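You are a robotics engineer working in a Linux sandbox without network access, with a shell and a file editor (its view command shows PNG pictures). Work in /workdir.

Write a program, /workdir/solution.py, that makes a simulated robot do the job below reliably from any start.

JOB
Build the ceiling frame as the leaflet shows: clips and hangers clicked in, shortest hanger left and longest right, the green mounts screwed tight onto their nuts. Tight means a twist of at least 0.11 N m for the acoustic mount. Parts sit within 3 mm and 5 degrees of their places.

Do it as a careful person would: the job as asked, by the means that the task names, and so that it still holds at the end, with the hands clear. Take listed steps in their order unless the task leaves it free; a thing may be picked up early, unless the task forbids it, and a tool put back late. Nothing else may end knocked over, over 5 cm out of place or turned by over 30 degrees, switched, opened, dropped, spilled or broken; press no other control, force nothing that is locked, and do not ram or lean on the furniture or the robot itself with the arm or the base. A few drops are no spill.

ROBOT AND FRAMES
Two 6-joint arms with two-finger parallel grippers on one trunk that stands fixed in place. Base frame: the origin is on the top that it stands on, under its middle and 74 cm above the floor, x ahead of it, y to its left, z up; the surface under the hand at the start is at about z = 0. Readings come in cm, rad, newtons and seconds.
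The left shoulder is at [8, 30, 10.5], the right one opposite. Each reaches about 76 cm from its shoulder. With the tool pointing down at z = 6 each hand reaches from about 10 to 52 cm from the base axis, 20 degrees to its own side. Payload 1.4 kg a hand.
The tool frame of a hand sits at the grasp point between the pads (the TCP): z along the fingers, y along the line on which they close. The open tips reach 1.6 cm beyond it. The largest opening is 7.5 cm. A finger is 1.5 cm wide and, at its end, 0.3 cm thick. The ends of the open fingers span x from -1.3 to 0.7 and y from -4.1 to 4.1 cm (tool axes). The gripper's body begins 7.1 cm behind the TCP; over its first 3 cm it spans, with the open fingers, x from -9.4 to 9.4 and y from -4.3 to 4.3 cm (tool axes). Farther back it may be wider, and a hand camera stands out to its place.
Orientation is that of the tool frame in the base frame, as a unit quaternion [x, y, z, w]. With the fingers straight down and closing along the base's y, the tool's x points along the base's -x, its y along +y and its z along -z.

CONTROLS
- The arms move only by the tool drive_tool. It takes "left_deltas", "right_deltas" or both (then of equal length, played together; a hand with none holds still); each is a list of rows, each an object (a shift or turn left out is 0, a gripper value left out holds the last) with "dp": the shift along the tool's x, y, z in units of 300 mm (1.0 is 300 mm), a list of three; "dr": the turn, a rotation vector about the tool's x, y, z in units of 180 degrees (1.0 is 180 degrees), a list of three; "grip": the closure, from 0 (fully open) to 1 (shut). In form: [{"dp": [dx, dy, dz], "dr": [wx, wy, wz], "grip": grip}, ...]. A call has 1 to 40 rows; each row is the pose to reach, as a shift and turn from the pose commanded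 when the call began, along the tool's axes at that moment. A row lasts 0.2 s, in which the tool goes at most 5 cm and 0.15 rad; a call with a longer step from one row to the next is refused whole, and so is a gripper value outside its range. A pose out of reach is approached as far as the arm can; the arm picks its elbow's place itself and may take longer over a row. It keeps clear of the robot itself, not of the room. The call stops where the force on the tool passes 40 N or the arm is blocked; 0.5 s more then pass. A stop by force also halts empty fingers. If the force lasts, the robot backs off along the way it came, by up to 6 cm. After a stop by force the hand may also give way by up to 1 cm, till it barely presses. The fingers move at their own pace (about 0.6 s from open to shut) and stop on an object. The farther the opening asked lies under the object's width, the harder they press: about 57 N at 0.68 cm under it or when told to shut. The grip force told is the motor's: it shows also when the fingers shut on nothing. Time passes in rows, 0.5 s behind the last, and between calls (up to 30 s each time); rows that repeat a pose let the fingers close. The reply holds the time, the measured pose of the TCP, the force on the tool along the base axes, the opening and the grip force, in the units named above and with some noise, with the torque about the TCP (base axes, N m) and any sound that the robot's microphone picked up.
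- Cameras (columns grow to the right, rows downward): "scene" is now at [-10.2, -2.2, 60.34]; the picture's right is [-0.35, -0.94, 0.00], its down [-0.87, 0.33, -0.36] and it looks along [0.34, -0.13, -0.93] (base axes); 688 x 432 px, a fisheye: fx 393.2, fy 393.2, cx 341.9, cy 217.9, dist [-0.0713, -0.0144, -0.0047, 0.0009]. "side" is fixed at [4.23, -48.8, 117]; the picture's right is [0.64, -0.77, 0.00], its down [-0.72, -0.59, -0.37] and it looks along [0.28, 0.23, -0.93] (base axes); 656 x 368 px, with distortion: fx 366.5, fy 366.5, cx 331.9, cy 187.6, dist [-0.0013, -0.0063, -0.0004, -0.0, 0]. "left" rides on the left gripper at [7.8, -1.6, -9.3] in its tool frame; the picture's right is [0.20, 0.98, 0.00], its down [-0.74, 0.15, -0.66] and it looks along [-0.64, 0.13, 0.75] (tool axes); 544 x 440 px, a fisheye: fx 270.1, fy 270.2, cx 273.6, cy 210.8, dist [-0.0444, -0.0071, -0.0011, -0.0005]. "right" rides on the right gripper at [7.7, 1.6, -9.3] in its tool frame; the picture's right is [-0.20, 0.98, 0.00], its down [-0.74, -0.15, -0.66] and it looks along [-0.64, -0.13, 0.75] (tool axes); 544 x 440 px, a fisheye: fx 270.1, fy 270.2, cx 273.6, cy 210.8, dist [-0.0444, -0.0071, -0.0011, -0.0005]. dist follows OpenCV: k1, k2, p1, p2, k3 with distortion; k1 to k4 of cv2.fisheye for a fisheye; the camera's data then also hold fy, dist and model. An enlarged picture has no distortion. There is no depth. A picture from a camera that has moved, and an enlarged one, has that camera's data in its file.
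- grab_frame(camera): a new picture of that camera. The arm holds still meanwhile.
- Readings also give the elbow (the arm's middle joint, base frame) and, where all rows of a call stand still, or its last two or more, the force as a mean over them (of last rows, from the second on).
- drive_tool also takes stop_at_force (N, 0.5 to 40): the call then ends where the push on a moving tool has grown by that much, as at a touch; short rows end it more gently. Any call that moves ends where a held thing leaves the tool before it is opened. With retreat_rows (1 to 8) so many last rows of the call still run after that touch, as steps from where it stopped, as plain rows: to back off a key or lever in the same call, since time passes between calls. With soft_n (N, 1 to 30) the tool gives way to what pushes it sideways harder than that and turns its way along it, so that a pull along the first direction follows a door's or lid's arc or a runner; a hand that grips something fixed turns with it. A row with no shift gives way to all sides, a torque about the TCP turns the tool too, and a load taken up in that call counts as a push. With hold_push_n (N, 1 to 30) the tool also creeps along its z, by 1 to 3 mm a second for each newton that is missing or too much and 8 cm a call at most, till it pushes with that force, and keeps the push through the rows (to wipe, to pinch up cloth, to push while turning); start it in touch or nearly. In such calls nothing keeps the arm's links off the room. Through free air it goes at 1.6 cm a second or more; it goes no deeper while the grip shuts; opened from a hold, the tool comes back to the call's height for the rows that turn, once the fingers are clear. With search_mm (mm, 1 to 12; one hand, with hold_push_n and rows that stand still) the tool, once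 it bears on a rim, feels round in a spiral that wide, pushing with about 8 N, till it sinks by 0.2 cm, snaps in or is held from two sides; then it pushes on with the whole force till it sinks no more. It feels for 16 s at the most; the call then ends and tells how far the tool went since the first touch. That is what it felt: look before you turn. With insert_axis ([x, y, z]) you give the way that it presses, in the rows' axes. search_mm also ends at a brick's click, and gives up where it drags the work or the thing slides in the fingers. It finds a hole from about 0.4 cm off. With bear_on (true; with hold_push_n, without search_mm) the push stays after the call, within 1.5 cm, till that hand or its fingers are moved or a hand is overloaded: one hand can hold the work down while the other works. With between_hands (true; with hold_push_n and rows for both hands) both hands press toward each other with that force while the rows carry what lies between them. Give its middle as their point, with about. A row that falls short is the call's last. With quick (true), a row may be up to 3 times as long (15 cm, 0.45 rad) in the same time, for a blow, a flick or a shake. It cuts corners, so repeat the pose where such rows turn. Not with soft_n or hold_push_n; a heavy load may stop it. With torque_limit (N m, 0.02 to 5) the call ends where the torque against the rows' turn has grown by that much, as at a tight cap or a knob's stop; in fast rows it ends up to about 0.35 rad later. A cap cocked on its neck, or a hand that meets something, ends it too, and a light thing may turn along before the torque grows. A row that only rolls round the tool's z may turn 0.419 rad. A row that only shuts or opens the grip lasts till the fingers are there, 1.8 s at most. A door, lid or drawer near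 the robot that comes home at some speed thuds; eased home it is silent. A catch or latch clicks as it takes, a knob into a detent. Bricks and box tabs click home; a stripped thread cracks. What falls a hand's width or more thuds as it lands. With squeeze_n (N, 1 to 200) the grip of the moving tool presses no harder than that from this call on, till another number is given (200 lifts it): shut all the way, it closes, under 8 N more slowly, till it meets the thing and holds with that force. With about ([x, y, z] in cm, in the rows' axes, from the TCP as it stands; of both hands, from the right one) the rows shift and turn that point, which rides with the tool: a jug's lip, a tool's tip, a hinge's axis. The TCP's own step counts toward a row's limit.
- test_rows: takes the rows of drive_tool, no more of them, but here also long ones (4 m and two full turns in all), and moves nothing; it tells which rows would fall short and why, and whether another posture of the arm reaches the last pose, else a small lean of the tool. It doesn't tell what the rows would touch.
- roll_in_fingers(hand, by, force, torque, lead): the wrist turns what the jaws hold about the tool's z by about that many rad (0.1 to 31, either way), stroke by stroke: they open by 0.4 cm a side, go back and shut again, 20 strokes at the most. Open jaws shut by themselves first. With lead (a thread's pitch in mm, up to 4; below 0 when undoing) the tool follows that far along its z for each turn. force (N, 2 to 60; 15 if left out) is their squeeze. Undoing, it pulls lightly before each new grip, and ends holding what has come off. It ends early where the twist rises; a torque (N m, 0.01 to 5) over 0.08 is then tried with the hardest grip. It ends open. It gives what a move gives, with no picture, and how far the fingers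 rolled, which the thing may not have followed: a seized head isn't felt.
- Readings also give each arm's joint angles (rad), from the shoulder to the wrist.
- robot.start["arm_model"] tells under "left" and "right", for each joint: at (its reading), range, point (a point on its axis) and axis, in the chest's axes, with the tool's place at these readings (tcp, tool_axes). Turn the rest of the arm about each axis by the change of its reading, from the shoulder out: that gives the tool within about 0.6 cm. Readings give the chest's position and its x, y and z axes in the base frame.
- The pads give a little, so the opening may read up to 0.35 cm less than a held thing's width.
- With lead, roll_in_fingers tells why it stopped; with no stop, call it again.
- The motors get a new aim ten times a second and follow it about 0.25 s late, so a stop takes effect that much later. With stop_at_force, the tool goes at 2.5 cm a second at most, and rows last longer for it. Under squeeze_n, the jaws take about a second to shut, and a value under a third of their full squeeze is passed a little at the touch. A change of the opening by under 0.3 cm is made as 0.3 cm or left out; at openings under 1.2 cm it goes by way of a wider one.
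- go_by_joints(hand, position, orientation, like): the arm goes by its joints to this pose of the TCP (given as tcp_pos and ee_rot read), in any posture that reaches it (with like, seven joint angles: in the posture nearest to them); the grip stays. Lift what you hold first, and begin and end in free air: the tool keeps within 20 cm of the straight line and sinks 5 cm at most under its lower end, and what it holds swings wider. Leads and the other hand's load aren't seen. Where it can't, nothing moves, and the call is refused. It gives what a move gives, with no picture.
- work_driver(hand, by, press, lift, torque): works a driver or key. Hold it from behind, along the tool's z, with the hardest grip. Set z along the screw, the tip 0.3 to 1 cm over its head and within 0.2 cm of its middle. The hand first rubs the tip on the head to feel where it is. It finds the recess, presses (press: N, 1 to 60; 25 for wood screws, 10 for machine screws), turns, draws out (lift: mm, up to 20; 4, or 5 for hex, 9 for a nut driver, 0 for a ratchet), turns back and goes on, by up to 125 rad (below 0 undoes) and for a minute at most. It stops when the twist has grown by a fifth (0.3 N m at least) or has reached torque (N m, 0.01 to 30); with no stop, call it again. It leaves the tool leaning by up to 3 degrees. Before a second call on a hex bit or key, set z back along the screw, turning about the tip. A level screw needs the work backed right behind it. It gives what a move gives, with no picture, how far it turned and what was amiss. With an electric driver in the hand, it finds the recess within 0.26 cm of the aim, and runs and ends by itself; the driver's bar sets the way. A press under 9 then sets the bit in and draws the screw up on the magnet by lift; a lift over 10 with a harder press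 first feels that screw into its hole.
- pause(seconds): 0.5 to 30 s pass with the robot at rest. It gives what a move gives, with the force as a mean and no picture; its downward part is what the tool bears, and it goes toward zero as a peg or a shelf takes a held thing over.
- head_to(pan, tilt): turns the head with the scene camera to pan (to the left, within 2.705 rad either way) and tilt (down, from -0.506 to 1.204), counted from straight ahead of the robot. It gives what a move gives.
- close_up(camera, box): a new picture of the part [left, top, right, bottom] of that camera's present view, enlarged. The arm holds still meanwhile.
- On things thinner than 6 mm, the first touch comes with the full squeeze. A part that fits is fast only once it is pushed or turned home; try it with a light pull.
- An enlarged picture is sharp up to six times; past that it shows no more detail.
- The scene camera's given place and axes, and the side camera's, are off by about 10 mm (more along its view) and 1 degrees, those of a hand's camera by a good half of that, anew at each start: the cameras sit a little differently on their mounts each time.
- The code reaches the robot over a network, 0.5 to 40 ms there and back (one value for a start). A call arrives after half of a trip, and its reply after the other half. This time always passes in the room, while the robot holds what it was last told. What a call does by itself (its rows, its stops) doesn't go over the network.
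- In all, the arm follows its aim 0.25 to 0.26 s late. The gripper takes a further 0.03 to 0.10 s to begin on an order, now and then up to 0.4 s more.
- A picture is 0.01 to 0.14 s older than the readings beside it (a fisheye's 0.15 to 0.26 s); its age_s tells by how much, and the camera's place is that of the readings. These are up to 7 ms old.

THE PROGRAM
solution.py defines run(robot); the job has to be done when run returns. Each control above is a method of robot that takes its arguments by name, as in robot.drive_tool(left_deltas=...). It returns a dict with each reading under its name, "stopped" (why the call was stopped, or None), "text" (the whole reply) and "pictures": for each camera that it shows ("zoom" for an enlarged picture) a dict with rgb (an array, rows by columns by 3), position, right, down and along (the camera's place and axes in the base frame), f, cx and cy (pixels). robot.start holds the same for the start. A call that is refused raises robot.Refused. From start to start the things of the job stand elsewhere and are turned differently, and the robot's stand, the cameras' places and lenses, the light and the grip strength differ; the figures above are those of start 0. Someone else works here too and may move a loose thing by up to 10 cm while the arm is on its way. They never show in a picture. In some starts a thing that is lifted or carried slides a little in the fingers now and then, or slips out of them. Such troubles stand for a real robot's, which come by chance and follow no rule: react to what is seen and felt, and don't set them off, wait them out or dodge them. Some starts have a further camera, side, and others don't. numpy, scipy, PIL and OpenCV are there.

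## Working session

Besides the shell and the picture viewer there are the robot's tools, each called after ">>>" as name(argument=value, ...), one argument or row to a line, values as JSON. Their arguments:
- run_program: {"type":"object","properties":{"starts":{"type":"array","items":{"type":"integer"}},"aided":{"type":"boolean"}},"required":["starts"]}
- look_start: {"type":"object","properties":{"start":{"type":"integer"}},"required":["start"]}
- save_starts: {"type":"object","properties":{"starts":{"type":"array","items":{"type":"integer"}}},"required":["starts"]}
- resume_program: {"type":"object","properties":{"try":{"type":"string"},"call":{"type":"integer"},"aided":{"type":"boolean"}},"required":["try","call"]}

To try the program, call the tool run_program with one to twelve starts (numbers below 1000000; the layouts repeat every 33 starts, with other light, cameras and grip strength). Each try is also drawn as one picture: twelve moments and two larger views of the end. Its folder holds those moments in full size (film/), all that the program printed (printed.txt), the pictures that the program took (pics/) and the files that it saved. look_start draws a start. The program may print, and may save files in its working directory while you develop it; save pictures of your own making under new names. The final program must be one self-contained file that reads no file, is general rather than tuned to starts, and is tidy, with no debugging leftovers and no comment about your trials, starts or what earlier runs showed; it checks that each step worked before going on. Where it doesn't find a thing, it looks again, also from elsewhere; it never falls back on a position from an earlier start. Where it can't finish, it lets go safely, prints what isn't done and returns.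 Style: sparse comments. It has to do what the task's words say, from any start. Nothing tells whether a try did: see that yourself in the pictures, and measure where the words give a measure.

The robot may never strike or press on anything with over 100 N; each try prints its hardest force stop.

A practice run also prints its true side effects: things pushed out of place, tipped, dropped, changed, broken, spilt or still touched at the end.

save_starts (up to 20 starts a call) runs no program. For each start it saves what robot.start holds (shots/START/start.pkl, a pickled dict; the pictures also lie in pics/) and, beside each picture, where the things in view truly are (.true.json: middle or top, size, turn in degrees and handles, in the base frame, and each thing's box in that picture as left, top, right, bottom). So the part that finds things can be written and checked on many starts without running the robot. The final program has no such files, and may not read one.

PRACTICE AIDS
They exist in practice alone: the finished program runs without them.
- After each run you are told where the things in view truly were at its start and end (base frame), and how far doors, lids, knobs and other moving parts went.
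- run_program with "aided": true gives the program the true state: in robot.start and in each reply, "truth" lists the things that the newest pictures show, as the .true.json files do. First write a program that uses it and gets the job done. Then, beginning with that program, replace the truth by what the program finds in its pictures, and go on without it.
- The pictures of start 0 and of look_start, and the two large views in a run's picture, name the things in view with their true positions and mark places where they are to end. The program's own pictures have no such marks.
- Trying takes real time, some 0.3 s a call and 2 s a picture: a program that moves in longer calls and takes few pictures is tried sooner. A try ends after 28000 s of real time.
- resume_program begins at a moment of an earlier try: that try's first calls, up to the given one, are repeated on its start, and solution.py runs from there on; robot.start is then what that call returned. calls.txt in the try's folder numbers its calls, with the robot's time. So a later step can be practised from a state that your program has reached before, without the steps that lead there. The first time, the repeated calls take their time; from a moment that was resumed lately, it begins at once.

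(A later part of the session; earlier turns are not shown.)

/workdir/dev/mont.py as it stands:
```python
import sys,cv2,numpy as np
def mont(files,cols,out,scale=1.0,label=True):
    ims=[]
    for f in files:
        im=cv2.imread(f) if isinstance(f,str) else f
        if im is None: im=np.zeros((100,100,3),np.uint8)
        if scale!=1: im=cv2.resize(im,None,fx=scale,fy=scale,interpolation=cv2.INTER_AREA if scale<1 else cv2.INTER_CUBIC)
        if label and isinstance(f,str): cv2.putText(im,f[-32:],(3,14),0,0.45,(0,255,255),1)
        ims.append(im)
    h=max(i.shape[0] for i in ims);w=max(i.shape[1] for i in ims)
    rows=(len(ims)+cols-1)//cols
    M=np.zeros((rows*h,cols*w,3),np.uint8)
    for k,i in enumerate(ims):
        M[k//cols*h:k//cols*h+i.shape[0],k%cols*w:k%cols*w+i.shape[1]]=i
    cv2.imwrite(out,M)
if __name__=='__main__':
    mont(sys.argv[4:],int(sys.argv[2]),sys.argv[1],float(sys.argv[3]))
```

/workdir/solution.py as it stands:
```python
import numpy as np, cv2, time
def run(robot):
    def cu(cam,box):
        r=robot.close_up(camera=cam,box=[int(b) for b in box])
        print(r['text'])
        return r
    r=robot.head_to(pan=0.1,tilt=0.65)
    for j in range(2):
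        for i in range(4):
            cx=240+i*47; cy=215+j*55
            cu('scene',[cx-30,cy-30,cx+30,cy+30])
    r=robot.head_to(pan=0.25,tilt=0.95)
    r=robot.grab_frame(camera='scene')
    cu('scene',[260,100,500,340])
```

>>> run_program(
  starts=[1],
  aided=true,
)

```text
start 1: the program ran to its end; ended at 3 s after 12 calls; force stops 0; side effects: none; picture: runs/004_start1/film.png
truly, at the start (base frame, cm): long channel middle [34.2, -10.5, 0.9], turned 1.0 degrees; long channel middle [41.4, -18.5, 0.9], turned -1.0 degrees; short channel middle [33.6, 36.3, 0.9], turned -170.0 degrees; short channel middle [33.0, 44.5, 0.9], turned 0.0 degrees; short channel middle [34.4, 52.5, 0.9], turned 1.0 degrees; saddle clip middle [18.7, -22.0, 1.6], turned -61.0 degrees; saddle clip middle [20.5, -32.0, 1.6], turned 116.0 degrees; saddle clip middle [36.3, -28.9, 1.6], turned -138.0 degrees; saddle clip middle [38.1, -40.7, 1.6], turned 128.0 degrees; saddle clip middle [47.3, -30.7, 1.6], turned -58.0 degrees; saddle clip middle [55.9, -36.6, 1.6], turned -77.0 degrees; short hanger middle [25.0, 62.0, 1.3], turned -46.0 degrees; medium hanger middle [43.0, 65.0, 1.3], turned 128.0 degrees; long hanger middle [13.9, 63.4, 1.0], turned 32.0 degrees; acoustic mount middle [49.8, 34.4, 1.5], turned -90.0 degrees; acoustic mount middle [54.6, 46.3, 1.5], turned -110.0 degrees
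truly, at the end (base frame, cm): long channel middle [34.2, -10.5, 0.9], turned 1.0 degrees; long channel middle [41.4, -18.5, 0.9], turned -1.0 degrees; short channel middle [33.6, 36.3, 0.9], turned -170.0 degrees; short channel middle [33.0, 44.5, 0.9], turned 0.0 degrees; short channel middle [34.4, 52.5, 0.9], turned 1.0 degrees; saddle clip middle [18.7, -22.0, 1.6], turned -61.0 degrees; saddle clip middle [20.5, -32.0, 1.6], turned 116.0 degrees; saddle clip middle [36.3, -28.9, 1.6], turned -138.0 degrees; saddle clip middle [38.1, -40.7, 1.6], turned 128.0 degrees; saddle clip middle [47.3, -30.7, 1.6], turned -58.0 degrees; saddle clip middle [55.9, -36.6, 1.6], turned -77.0 degrees; short hanger middle [25.0, 62.0, 1.3], turned -46.0 degrees; medium hanger middle [43.0, 65.0, 1.3], turned 128.0 degrees; long hanger middle [13.9, 63.4, 1.0], turned 32.0 degrees; acoustic mount middle [49.8, 34.4, 1.5], turned -90.0 degrees; acoustic mount middle [54.6, 46.3, 1.5], turned -110.0 degrees
6.53 times; it has an f, cx and cy of its own
6.53 times; it has an f, cx and cy of its own
6.53 times; it has an f, cx and cy of its own
6.53 times; it has an f, cx and cy of its own
6.53 times; it has an f, cx and cy of its own
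6.53 times; it has an f, cx and cy of its own
6.53 times; it has an f, cx and cy of its own
6.53 times; it has an f, cx and cy of its own
2.56 times; it has an f, cx and cy of its own
```

```bash
cd /workdir; d=$(ls -d runs/* | tail -1); ls $d/pics; cd $d/pics; python3 /workdir/dev/mont.py /workdir/out/m.png 2 1 $(ls *zoom.png | head -4);  python3 /workdir/dev/mont.py /workdir/out/m2.png 2 1 $(ls *zoom.png | head -8 | tail -4); cat *zoom.json
```

```text
000_left.json
000_left.png
000_right.json
000_right.png
000_scene.json
000_scene.png
000_side.json
000_side.png
002_zoom.json
002_zoom.png
003_zoom.json
003_zoom.png
004_zoom.json
004_zoom.png
005_zoom.json
005_zoom.png
006_zoom.json
006_zoom.png
007_zoom.json
007_zoom.png
008_zoom.json
008_zoom.png
009_zoom.json
009_zoom.png
011_scene.json
011_scene.png
012_zoom.json
012_zoom.png
{"position": [-6.17, 0.98, 65.02], "right": [0.0998, -0.995, 0.0], "down": [-0.6029, -0.0605, -0.7955], "along": [0.7915, 0.0794, -0.606], "f": 2566.5, "cx": 1034.7, "cy": 363.9, "age_s": 0.19}{"position": [-6.17, 0.98, 65.02], "right": [0.0998, -0.995, 0.0], "down": [-0.6029, -0.0605, -0.7955], "along": [0.7915, 0.0794, -0.6059], "f": 2566.5, "cx": 708.5, "cy": 362.8, "age_s": 0.184}{"position": [-6.17, 0.98, 65.02], "right": [0.0998, -0.995, 0.0], "down": [-0.6029, -0.0605, -0.7955], "along": [0.7916, 0.0794, -0.6059], "f": 2566.5, "cx": 396.0, "cy": 363.4, "age_s": 0.2}{"position": [-6.17, 0.98, 65.02], "right": [0.0998, -0.995, 0.0], "down": [-0.6029, -0.0605, -0.7955], "along": [0.7916, 0.0794, -0.6059], "f": 2566.5, "cx": 85.3, "cy": 362.8, "age_s": 0.194}{"position": [-6.17, 0.98, 65.02], "right": [0.0998, -0.995, 0.0], "down": [-0.6029, -0.0605, -0.7955], "along": [0.7916, 0.0794, -0.6059], "f": 2566.5, "cx": 1042.2, "cy": -16.2, "age_s":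 0.177}{"position": [-6.17, 0.98, 65.02], "right": [0.0998, -0.995, 0.0], "down": [-0.6029, -0.0605, -0.7955], "along": [0.7916, 0.0794, -0.6059], "f": 2566.5, "cx": 713.1, "cy": -6.4, "age_s": 0.204}{"position": [-6.17, 0.98, 65.02], "right": [0.0998, -0.995, 0.0], "down": [-0.6029, -0.0605, -0.7955], "along": [0.7916, 0.0794, -0.6059], "f": 2566.5, "cx": 396.6, "cy": -2.4, "age_s": 0.197}{"position": [-6.17, 0.98, 65.02], "right": [0.0998, -0.995, 0.0], "down": [-0.6029, -0.0605, -0.7955], "along": [0.7916, 0.0794, -0.6059], "f": 2566.5, "cx": 81.3, "cy": -4.7, "age_s": 0.19}{"position": [-8.11, 2.02, 62.3], "right": [0.2479, -0.9688, 0.0], "down": [-0.7886, -0.2018, -0.5809], "along": [0.5627, 0.144, -0.814], "f": 1005.2, "cx": 228.0, "cy": 337.1, "age_s": 0.207}
```

View /workdir/out/m2.png

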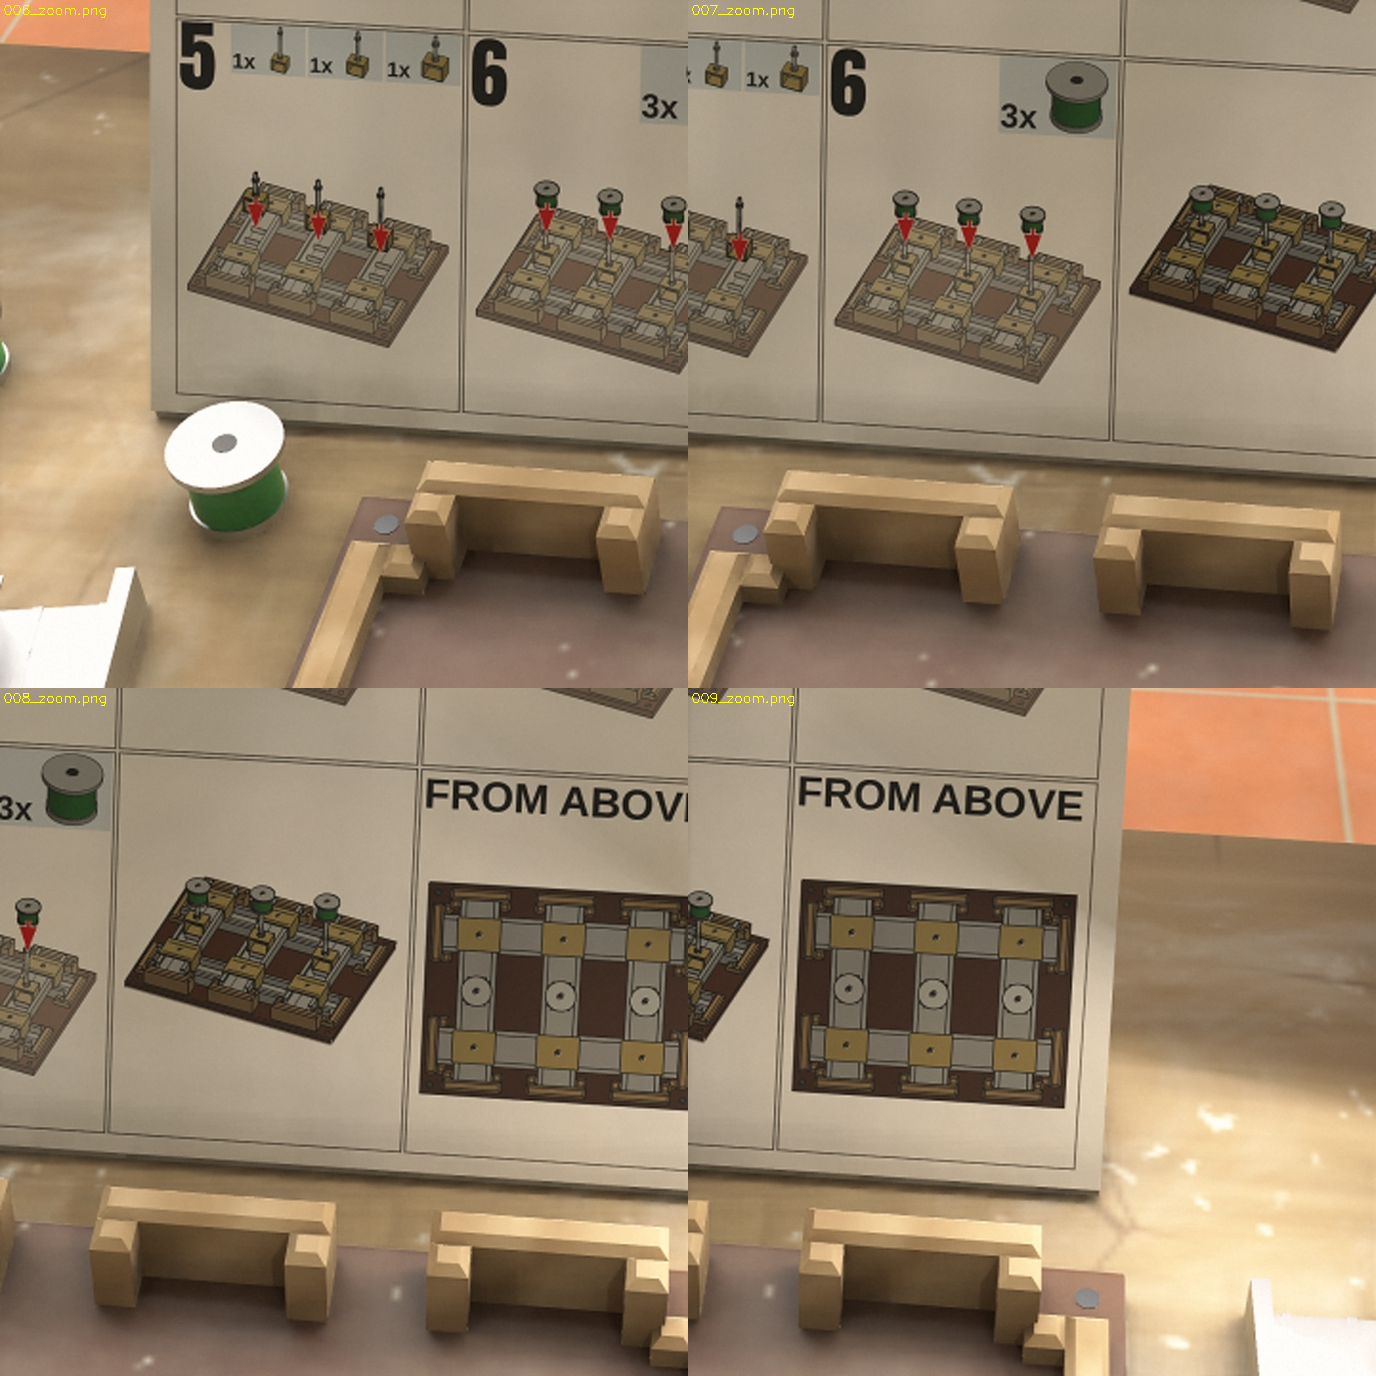

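```bash
cd /workdir; d=$(ls -d runs/* | tail -1); cd $d/pics; python3 /workdir/dev/mont.py /workdir/out/m.png 2 1 012_zoom.png 011_scene.png 003_zoom.png 005_zoom.png
```

```text
(no output)
```

View /workdir/out/m.png

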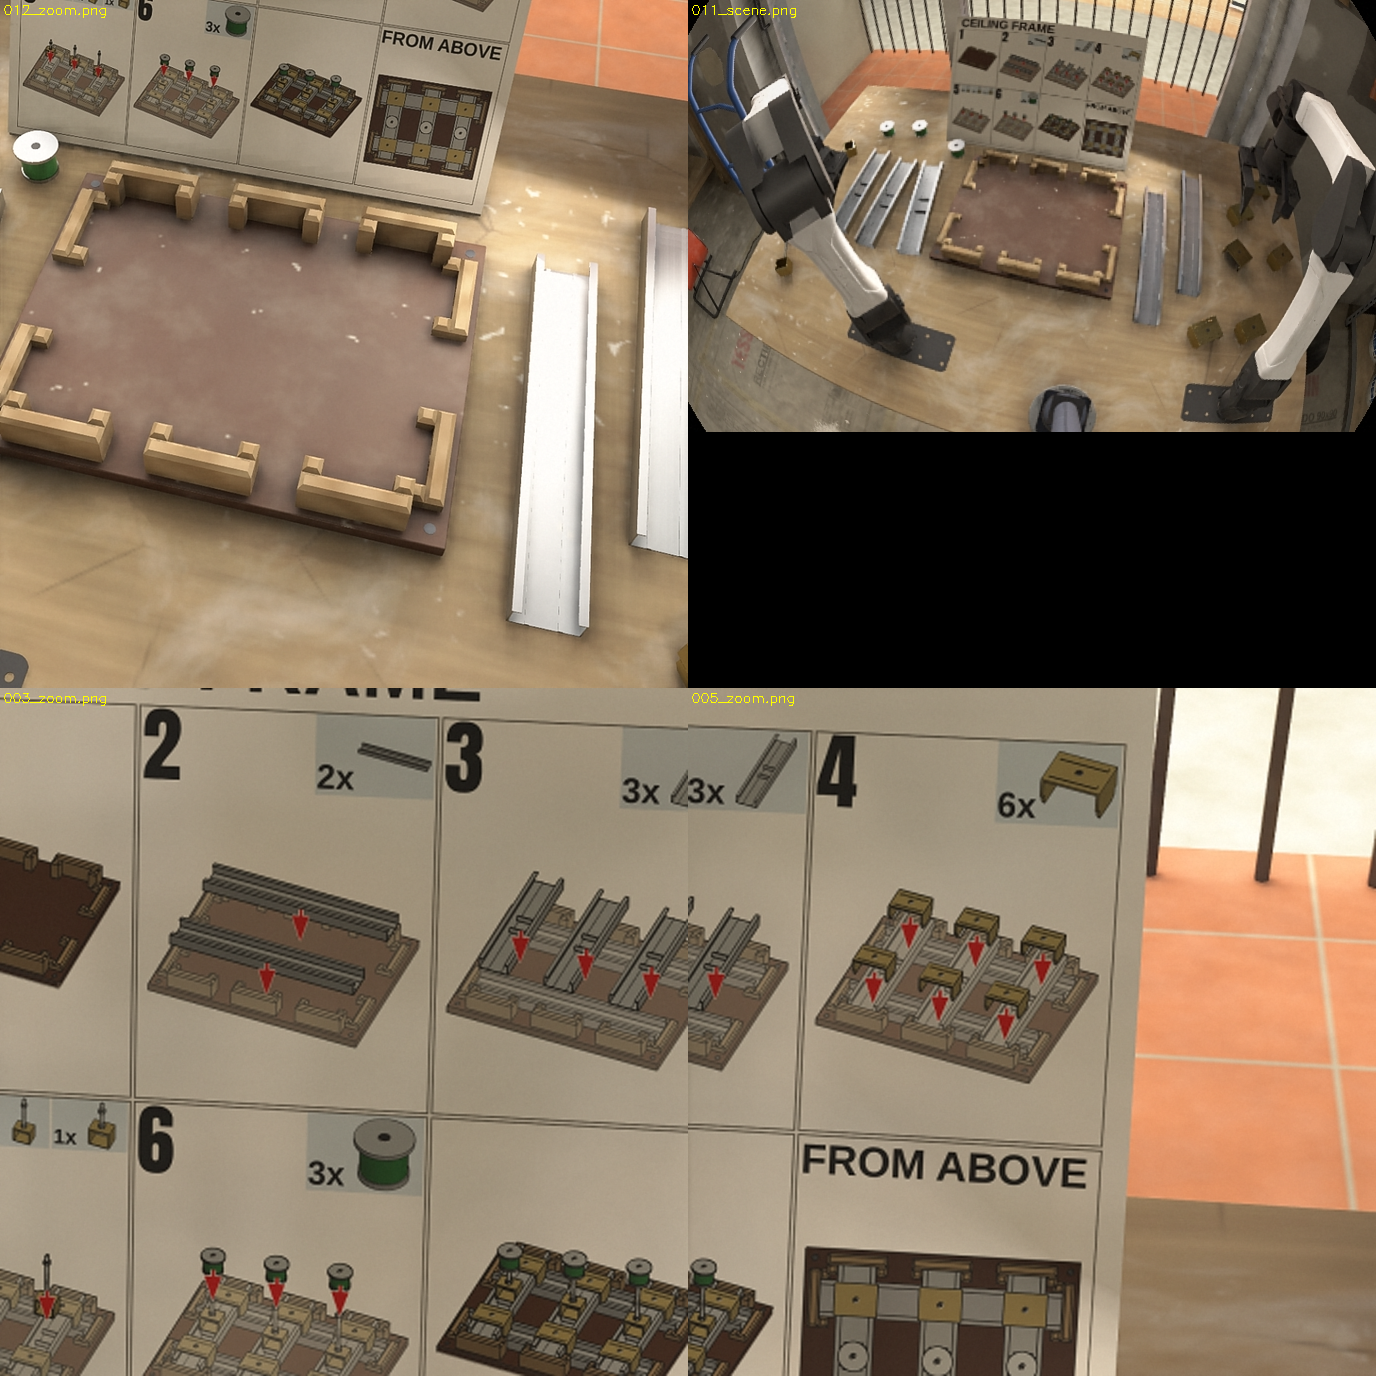

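View /workdir/runs/004_start1/film.png

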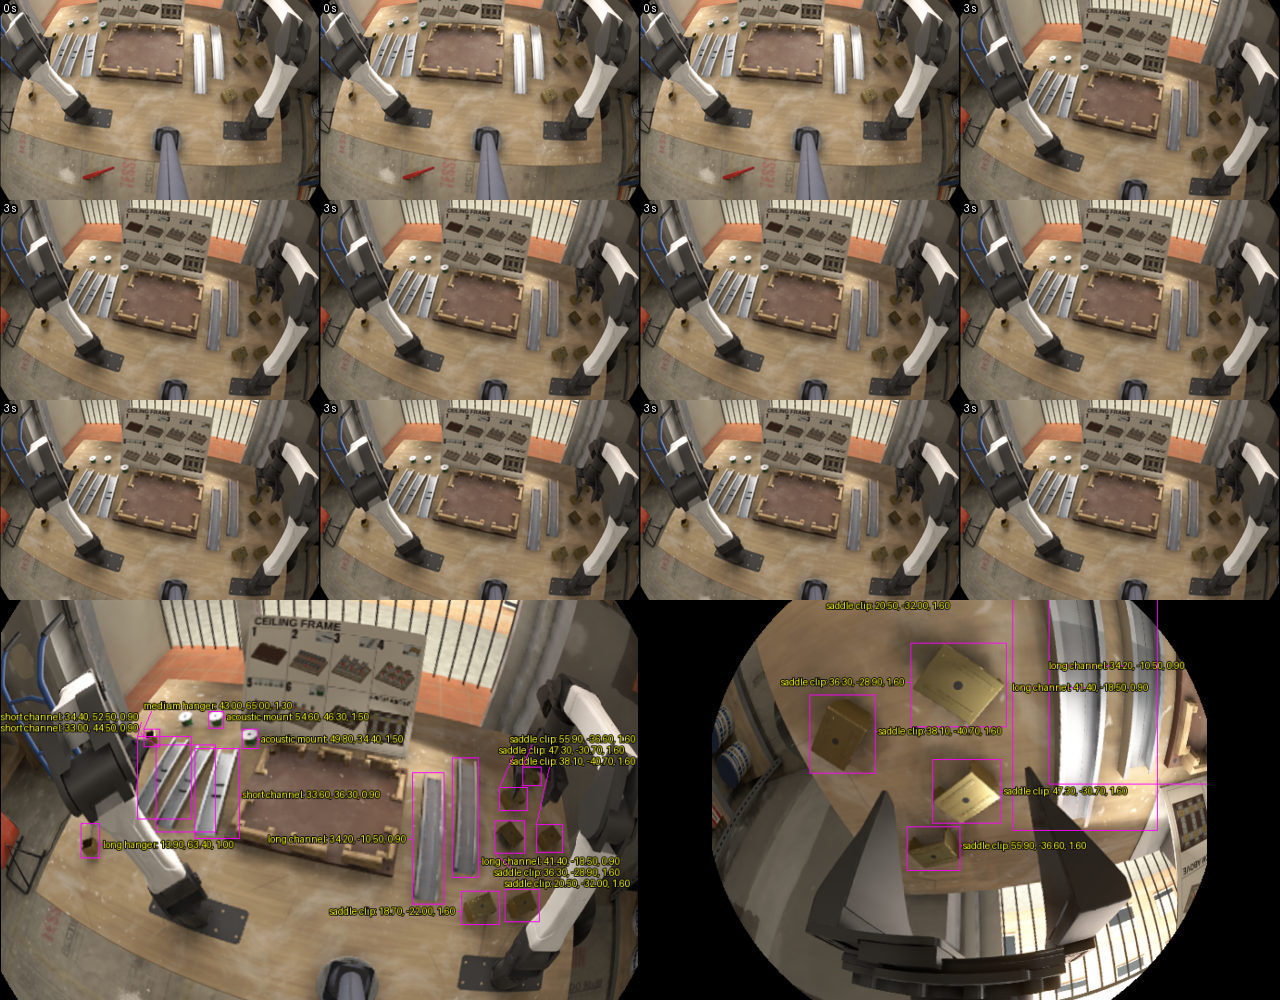

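```bash
cd /workdir; mkdir -p src exp; cat > exp/base0.py <<'E'
import numpy as np, cv2, time, pickle
from scipy.spatial.transform import Rotation as Rot
DOWN=np.diag([-1.,1,-1])
def Rz(a): return Rot.from_euler('z',a,degrees=True).as_matrix()
def Ry(a): return Rot.from_euler('y',a,degrees=True).as_matrix()
def Rx(a): return Rot.from_euler('x',a,degrees=True).as_matrix()
class B:
    def __init__(s,robot):
        s.r=robot; s.last=robot.start; s.log=[]; s.n=0
    def call(s,name,**k):
        t=time.time()
        r=getattr(s.r,name)(**k); s.n+=1
        if 'left_tcp_pos' in r: s.last=r
        s.log.append((name,k,{a:b for a,b in r.items() if a!='pictures'},{c:{a:b for a,b in p.items() if a!='rgb'} for c,p in r['pictures'].items()}))
        return r
    def pose(s,h):
        return np.array(s.last[h+'_tcp_pos']),Rot.from_quat(s.last[h+'_ee_rot']).as_matrix()
    def move(s,h,p,R=None,grip=None,step=4.0,hold=1,**k):
        p0,R0=s.pose(h)
        if R is None: R=R0
        d=R0.T@(np.array(p,float)-p0); w=Rot.from_matrix(R0.T@R).as_rotvec()
        n=int(max(1,np.ceil(np.linalg.norm(d)/step),np.ceil(np.linalg.norm(w)/0.13)))
        rows=[{'dp':list(d*i/n/30),'dr':list(w*i/n/np.pi)} for i in list(range(1,n+1))+[n]*hold]
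        if grip is not None:
            for r in rows: r['grip']=grip
        r=s.call('drive_tool',**{h+'_deltas':rows},**k)
        p1,R1=s.pose(h)
        print(s.n,'move',h,np.round(p,2),'err',np.round(p1-p,2),np.round(Rot.from_matrix(R1@R.T).as_rotvec(degrees=True),2),r['stopped'],r[h+'_wrist_force'],list(r['pictures']))
        return r
    def save(s): pickle.dump(s.log,open('log.pkl','wb'))
E
cat exp/base0.py - > solution.py <<'E'
def run(robot):
    b=B(robot)
    r=b.move('left',[25,45,18],DOWN); print(r['text'])
    r=b.move('left',[30,20,18],DOWN)
    b.call('grab_frame',camera='left')
    r=b.call('close_up',camera='left',box=[0,0,544,440]); print(r['text'])
    r=b.call('close_up',camera='left',box=[72,10,472,410]); print(r['text'])
    r=b.call('close_up',camera='left',box=[122,30,422,330]); print(r['text'])
    r=b.move('left',[30,20,18],DOWN)
    r=b.move('left',[30,20,18],DOWN)
    r=b.move('left',[36,13,20],Ry(20)@DOWN)
    r=b.call('close_up',camera='left',box=[122,0,422,300]); print(r['text'])
    r=b.move('left',[36,13,14],Rz(-90)@Ry(10)@DOWN)
    r=b.call('close_up',camera='left',box=[122,0,422,300]); print(r['text'])
    r=b.move('left',[30,40,12],DOWN)
    r=b.move('left',[33,44.5,6],DOWN)
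    r=b.call('close_up',camera='left',box=[172,40,372,240]); print(r['text'])
    r=b.move('left',[36,62,8],Rz(38)@DOWN)
    r=b.move('left',[42,64,6],Rz(38)@DOWN)
    r=b.call('close_up',camera='left',box=[172,40,372,240]); print(r['text'])
    r=b.move('left',[25,62,8],Rz(20)@DOWN)
    r=b.move('left',[25,62,5],Rz(20)@DOWN)
    r=b.call('close_up',camera='left',box=[172,40,372,240]); print(r['text'])
    r=b.move('right',[36,-29,7],DOWN)
    r=b.call('close_up',camera='right',box=[172,40,372,240]); print(r['text'])
    r=b.move('right',[36,-29,7],Rz(-45)@Ry(-15)@DOWN)
    r=b.call('close_up',camera='right',box=[172,40,372,240]); print(r['text'])
    b.save()
E
```

```text
(no output)
```

>>> run_program(
  starts=[1],
)

```text
start 1: the program ran to its end; ended at 19 s after 25 calls; force stops 0; side effects: none; picture: runs/005_start1/film.png
truly, at the start (base frame, cm): long channel middle [34.2, -10.5, 0.9], turned 1.0 degrees; long channel middle [41.4, -18.5, 0.9], turned -1.0 degrees; short channel middle [33.6, 36.3, 0.9], turned -170.0 degrees; short channel middle [33.0, 44.5, 0.9], turned 0.0 degrees; short channel middle [34.4, 52.5, 0.9], turned 1.0 degrees; saddle clip middle [18.7, -22.0, 1.6], turned -61.0 degrees; saddle clip middle [20.5, -32.0, 1.6], turned 116.0 degrees; saddle clip middle [36.3, -28.9, 1.6], turned -138.0 degrees; saddle clip middle [38.1, -40.7, 1.6], turned 128.0 degrees; saddle clip middle [47.3, -30.7, 1.6], turned -58.0 degrees; saddle clip middle [55.9, -36.6, 1.6], turned -77.0 degrees; short hanger middle [25.0, 62.0, 1.3], turned -46.0 degrees; medium hanger middle [43.0, 65.0, 1.3], turned 128.0 degrees; long hanger middle [13.9, 63.4, 1.0], turned 32.0 degrees; acoustic mount middle [49.8, 34.4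, 1.5], turned -90.0 degrees; acoustic mount middle [54.6, 46.3, 1.5], turned -110.0 degrees
truly, at the end (base frame, cm): long channel middle [34.2, -10.5, 0.9], turned 1.0 degrees; long channel middle [41.4, -18.5, 0.9], turned -1.0 degrees; short channel middle [33.6, 36.3, 0.9], turned -170.0 degrees; short channel middle [33.0, 44.5, 0.9], turned 0.0 degrees; short channel middle [34.4, 52.5, 0.9], turned 1.0 degrees; saddle clip middle [18.7, -22.0, 1.6], turned -61.0 degrees; saddle clip middle [20.5, -32.0, 1.6], turned 116.0 degrees; saddle clip middle [36.3, -28.9, 1.6], turned -138.0 degrees; saddle clip middle [38.1, -40.7, 1.6], turned 128.0 degrees; saddle clip middle [47.3, -30.7, 1.6], turned -58.0 degrees; saddle clip middle [55.9, -36.6, 1.6], turned -77.0 degrees; short hanger middle [25.0, 62.0, 1.3], turned -46.0 degrees; medium hanger middle [43.0, 65.0, 1.3], turned 128.0 degrees; long hanger middle [13.9, 63.4, 1.0], turned 32.0 degrees; acoustic mount middle [49.8, 34.4, 1.5], turned -90.0 degrees; acoustic mount middle [54.6, 46.3, 1.5], turned -110.0 degrees
.3, -0.7] []
clock: 1.4
left_tcp_pos: [24.95, 45.08, 17.74]
left_ee_rot: [0.001, 1.0, 0.002, 0.0]
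left_wrist_force: [-1.0, 0.3, -0.7]
left_wrist_torque: [0.0, 0.04, -0.02]
left_grip_width: 7.49
left_finger_force: 0.0
left_joint angles: [-0.571, 0.038, 0.0, 1.578, 1.524, 1.574, -0.572]
left_elbow: [8.49, 31.59, 36.89]
right_tcp_pos: [39.69, -29.65, 12.18]
right_ee_rot: [0.0, 1.0, 0.003, -0.012]
right_wrist_force: [0.0, 0.7, -0.5]
right_wrist_torque: [-0.03, 0.02, -0.02]
right_grip_width: 7.49
right_finger_force: 0.0
right_joint angles: [0.007, 0.452, 0.0, 1.286, 1.429, 1.566, 0.007]
right_elbow: [19.48, -29.91, 34.29]
left joints allow a turn about the tool's z of: [1.222, -2.618]
chest position: [-0.0, 0.01, 10.49]
chest axes: [[1.0, 0.0, 0.0], [0.0, 1.0, 0.0], [0.0, 0.0, 1.0]]
head pan, tilt: [0.108, 1.201]
2 move left [30 20 18] err [-1.23  5.92  0.02] [-0.34 -0.34 -0.11] None [-0.9, 0.8, -1.6] []
0.47 times; it has an f, cx and cy of its own
0.47 times; it has an f, cx and cy of its own
1.23 times; it has an f, cx and cy of its own
7 move left [30 20 18] err [-0.2   1.03 -0.15] [-0.46 -0.11  0.  ] None [1.0, -0.3, 1.0] []
8 move left [30 20 18] err [-0.04  0.08 -0.25] [ 0.23 -0.34  0.23] None [-0.8, 0.1, -0.1] []
9 move left [36 13 20] err [-6.04  7.08 -2.25] [  0.27 -20.34   0.19] None [-0.1, 0.6, -0.6] []
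1.08 times; it has an f, cx and cy of its own
11 move left [36 13 14] err [-4.91  5.73  2.88] [-6.76 -7.19 73.25] None [0.4, 1.2, 0.2] []
1.08 times; it has an f, cx and cy of its own
13 move left [30 40 12] err [ 0.18 -0.07 -0.03] [ 0.46  0.34 -0.46] None [-0.6, -0.2, 0.0] []
14 move left [33.  44.5  6. ] err [-0.02 -0.26  0.07] [-0.23  0.11  0.  ] None [-0.7, -0.9, -0.1] []
2.12 times; it has an f, cx and cy of its own
16 move left [36 62  8] err [ 0.14 -0.72 -0.13] [ 0.48 -1.05 -2.25] None [-5.1, -5.0, -0.8] []
17 move left [42 64  6] err [-5.66 -2.64  1.66] [ 0.44 -0.94 -2.25] None [-1.2, -2.0, -0.3] []
2.12 times; it has an f, cx and cy of its own
19 move left [25 62  8] err [ 0.17 -0.19 -0.27] [-0.8   0.56  0.73] None [1.2, 1.5, 0.9] []
20 move left [25 62  5] err [0.06 0.1  0.12] [ 0.25 -0.07 -0.19] None [1.8, 1.3, 0.7] []
2.12 times; it has an f, cx and cy of its own
22 move right [ 36 -29   7] err [ 0.11 -0.07  0.07] [0.   0.46 0.23] None [2.4, -0.2, 1.5] []
2.12 times; it has an f, cx and cy of its own
24 move right [ 36 -29   7] err [-0.07  0.01 -0.12] [0.01 0.09 0.19] None [1.2, -1.0, 0.4] []
2.12 times; it has an f, cx and cy of its own
```

```bash
cd /workdir; d=$(ls -d runs/* | tail -1); ls $d $d/pics; cat $d/printed.txt | head -70; cd $d/pics; python3 /workdir/dev/mont.py /workdir/out/m.png 3 1 $(ls *zoom.png | head -9);  cat *zoom.json | head -c 900
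```

```text
runs/005_start1:
calls.txt
film
film.png
log.pkl
pics
printed.txt
solution.py

runs/005_start1/pics:
000_left.json
000_left.png
000_right.json
000_right.png
000_scene.json
000_scene.png
000_side.json
000_side.png
003_left.json
003_left.png
004_zoom.json
004_zoom.png
005_zoom.json
005_zoom.png
006_zoom.json
006_zoom.png
011_zoom.json
011_zoom.png
013_zoom.json
013_zoom.png
017_zoom.json
017_zoom.png
020_zoom.json
020_zoom.png
023_zoom.json
023_zoom.png
026_zoom.json
026_zoom.png
028_zoom.json
028_zoom.png
1 move left [25 45 18] err [-0.05  0.08 -0.26] [ 0.23  0.   -0.11] None [-1.0, 0.3, -0.7] []
clock: 1.4
left_tcp_pos: [24.95, 45.08, 17.74]
left_ee_rot: [0.001, 1.0, 0.002, 0.0]
left_wrist_force: [-1.0, 0.3, -0.7]
left_wrist_torque: [0.0, 0.04, -0.02]
left_grip_width: 7.49
left_finger_force: 0.0
left_joint angles: [-0.571, 0.038, 0.0, 1.578, 1.524, 1.574, -0.572]
left_elbow: [8.49, 31.59, 36.89]
right_tcp_pos: [39.69, -29.65, 12.18]
right_ee_rot: [0.0, 1.0, 0.003, -0.012]
right_wrist_force: [0.0, 0.7, -0.5]
right_wrist_torque: [-0.03, 0.02, -0.02]
right_grip_width: 7.49
right_finger_force: 0.0
right_joint angles: [0.007, 0.452, 0.0, 1.286, 1.429, 1.566, 0.007]
right_elbow: [19.48, -29.91, 34.29]
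left joints allow a turn about the tool's z of: [1.222, -2.618]
chest position: [-0.0, 0.01, 10.49]
chest axes: [[1.0, 0.0, 0.0], [0.0, 1.0, 0.0], [0.0, 0.0, 1.0]]
head pan, tilt: [0.108, 1.201]
2 move left [30 20 18] err [-1.23  5.92  0.02] [-0.34 -0.34 -0.11] None [-0.9, 0.8, -1.6] []
0.47 times; it has an f, cx and cy of its own
0.47 times; it has an f, cx and cy of its own
1.23 times; it has an f, cx and cy of its own
7 move left [30 20 18] err [-0.2   1.03 -0.15] [-0.46 -0.11  0.  ] None [1.0, -0.3, 1.0] []
8 move left [30 20 18] err [-0.04  0.08 -0.25] [ 0.23 -0.34  0.23] None [-0.8, 0.1, -0.1] []
9 move left [36 13 20] err [-6.04  7.08 -2.25] [  0.27 -20.34   0.19] None [-0.1, 0.6, -0.6] []
1.08 times; it has an f, cx and cy of its own
11 move left [36 13 14] err [-4.91  5.73  2.88] [-6.76 -7.19 73.25] None [0.4, 1.2, 0.2] []
1.08 times; it has an f, cx and cy of its own
13 move left [30 40 12] err [ 0.18 -0.07 -0.03] [ 0.46  0.34 -0.46] None [-0.6, -0.2, 0.0] []
14 move left [33.  44.5  6. ] err [-0.02 -0.26  0.07] [-0.23  0.11  0.  ] None [-0.7, -0.9, -0.1] []
2.12 times; it has an f, cx and cy of its own
16 move left [36 62  8] err [ 0.14 -0.72 -0.13] [ 0.48 -1.05 -2.25] None [-5.1, -5.0, -0.8] []
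17 move left [42 64  6] err [-5.66 -2.64  1.66] [ 0.44 -0.94 -2.25] None [-1.2, -2.0, -0.3] []
2.12 times; it has an f, cx and cy of its own
19 move left [25 62  8] err [ 0.17 -0.19 -0.27] [-0.8   0.56  0.73] None [1.2, 1.5, 0.9] []
20 move left [25 62  5] err [0.06 0.1  0.12] [ 0.25 -0.07 -0.19] None [1.8, 1.3, 0.7] []
2.12 times; it has an f, cx and cy of its own
22 move right [ 36 -29   7] err [ 0.11 -0.07  0.07] [0.   0.46 0.23] None [2.4, -0.2, 1.5] []
2.12 times; it has an f, cx and cy of its own
24 move right [ 36 -29   7] err [-0.07  0.01 -0.12] [0.01 0.09 0.19] None [1.2, -1.0, 0.4] []
2.12 times; it has an f, cx and cy of its own
{"position": [20.96, 24.37, 27.37], "right": [-0.2004, 0.9796, -0.0096], "down": [0.7343, 0.1566, 0.6605], "along": [0.6486, 0.1254, -0.7507], "f": 126.8, "cx": 271.8, "cy": 271.8, "age_s": 0.231}{"position": [20.96, 24.37, 27.37], "right": [-0.2003, 0.9797, -0.0096], "down": [0.7343, 0.1566, 0.6606], "along": [0.6487, 0.1253, -0.7507], "f": 126.8, "cx": 271.8, "cy": 271.8, "age_s": 0.214}{"position": [20.96, 24.37, 27.37], "right": [-0.2003, 0.9797, -0.0097], "down": [0.7343, 0.1566, 0.6606], "along": [0.6487, 0.1252, -0.7506], "f": 332.4, "cx": 276.0, "cy": 343.9, "age_s": 0.231}{"position": [22.12, 18.36, 27.08], "right": [-0.2072, 0.9783, 0.0013], "down": [0.7329, 0.1543, 0.6627], "along": [0.6481, 0.1382, -0.7489], "f": 292.5, "cx": 276.3, "cy": 405.8, "age_s": 0.231}{"position": [23.25, 19.06, 26.31], "right": [0.0843, 0.996, 0.0304], "down": [0.7549, -0.0837, 0.6504], "along": [0.
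```

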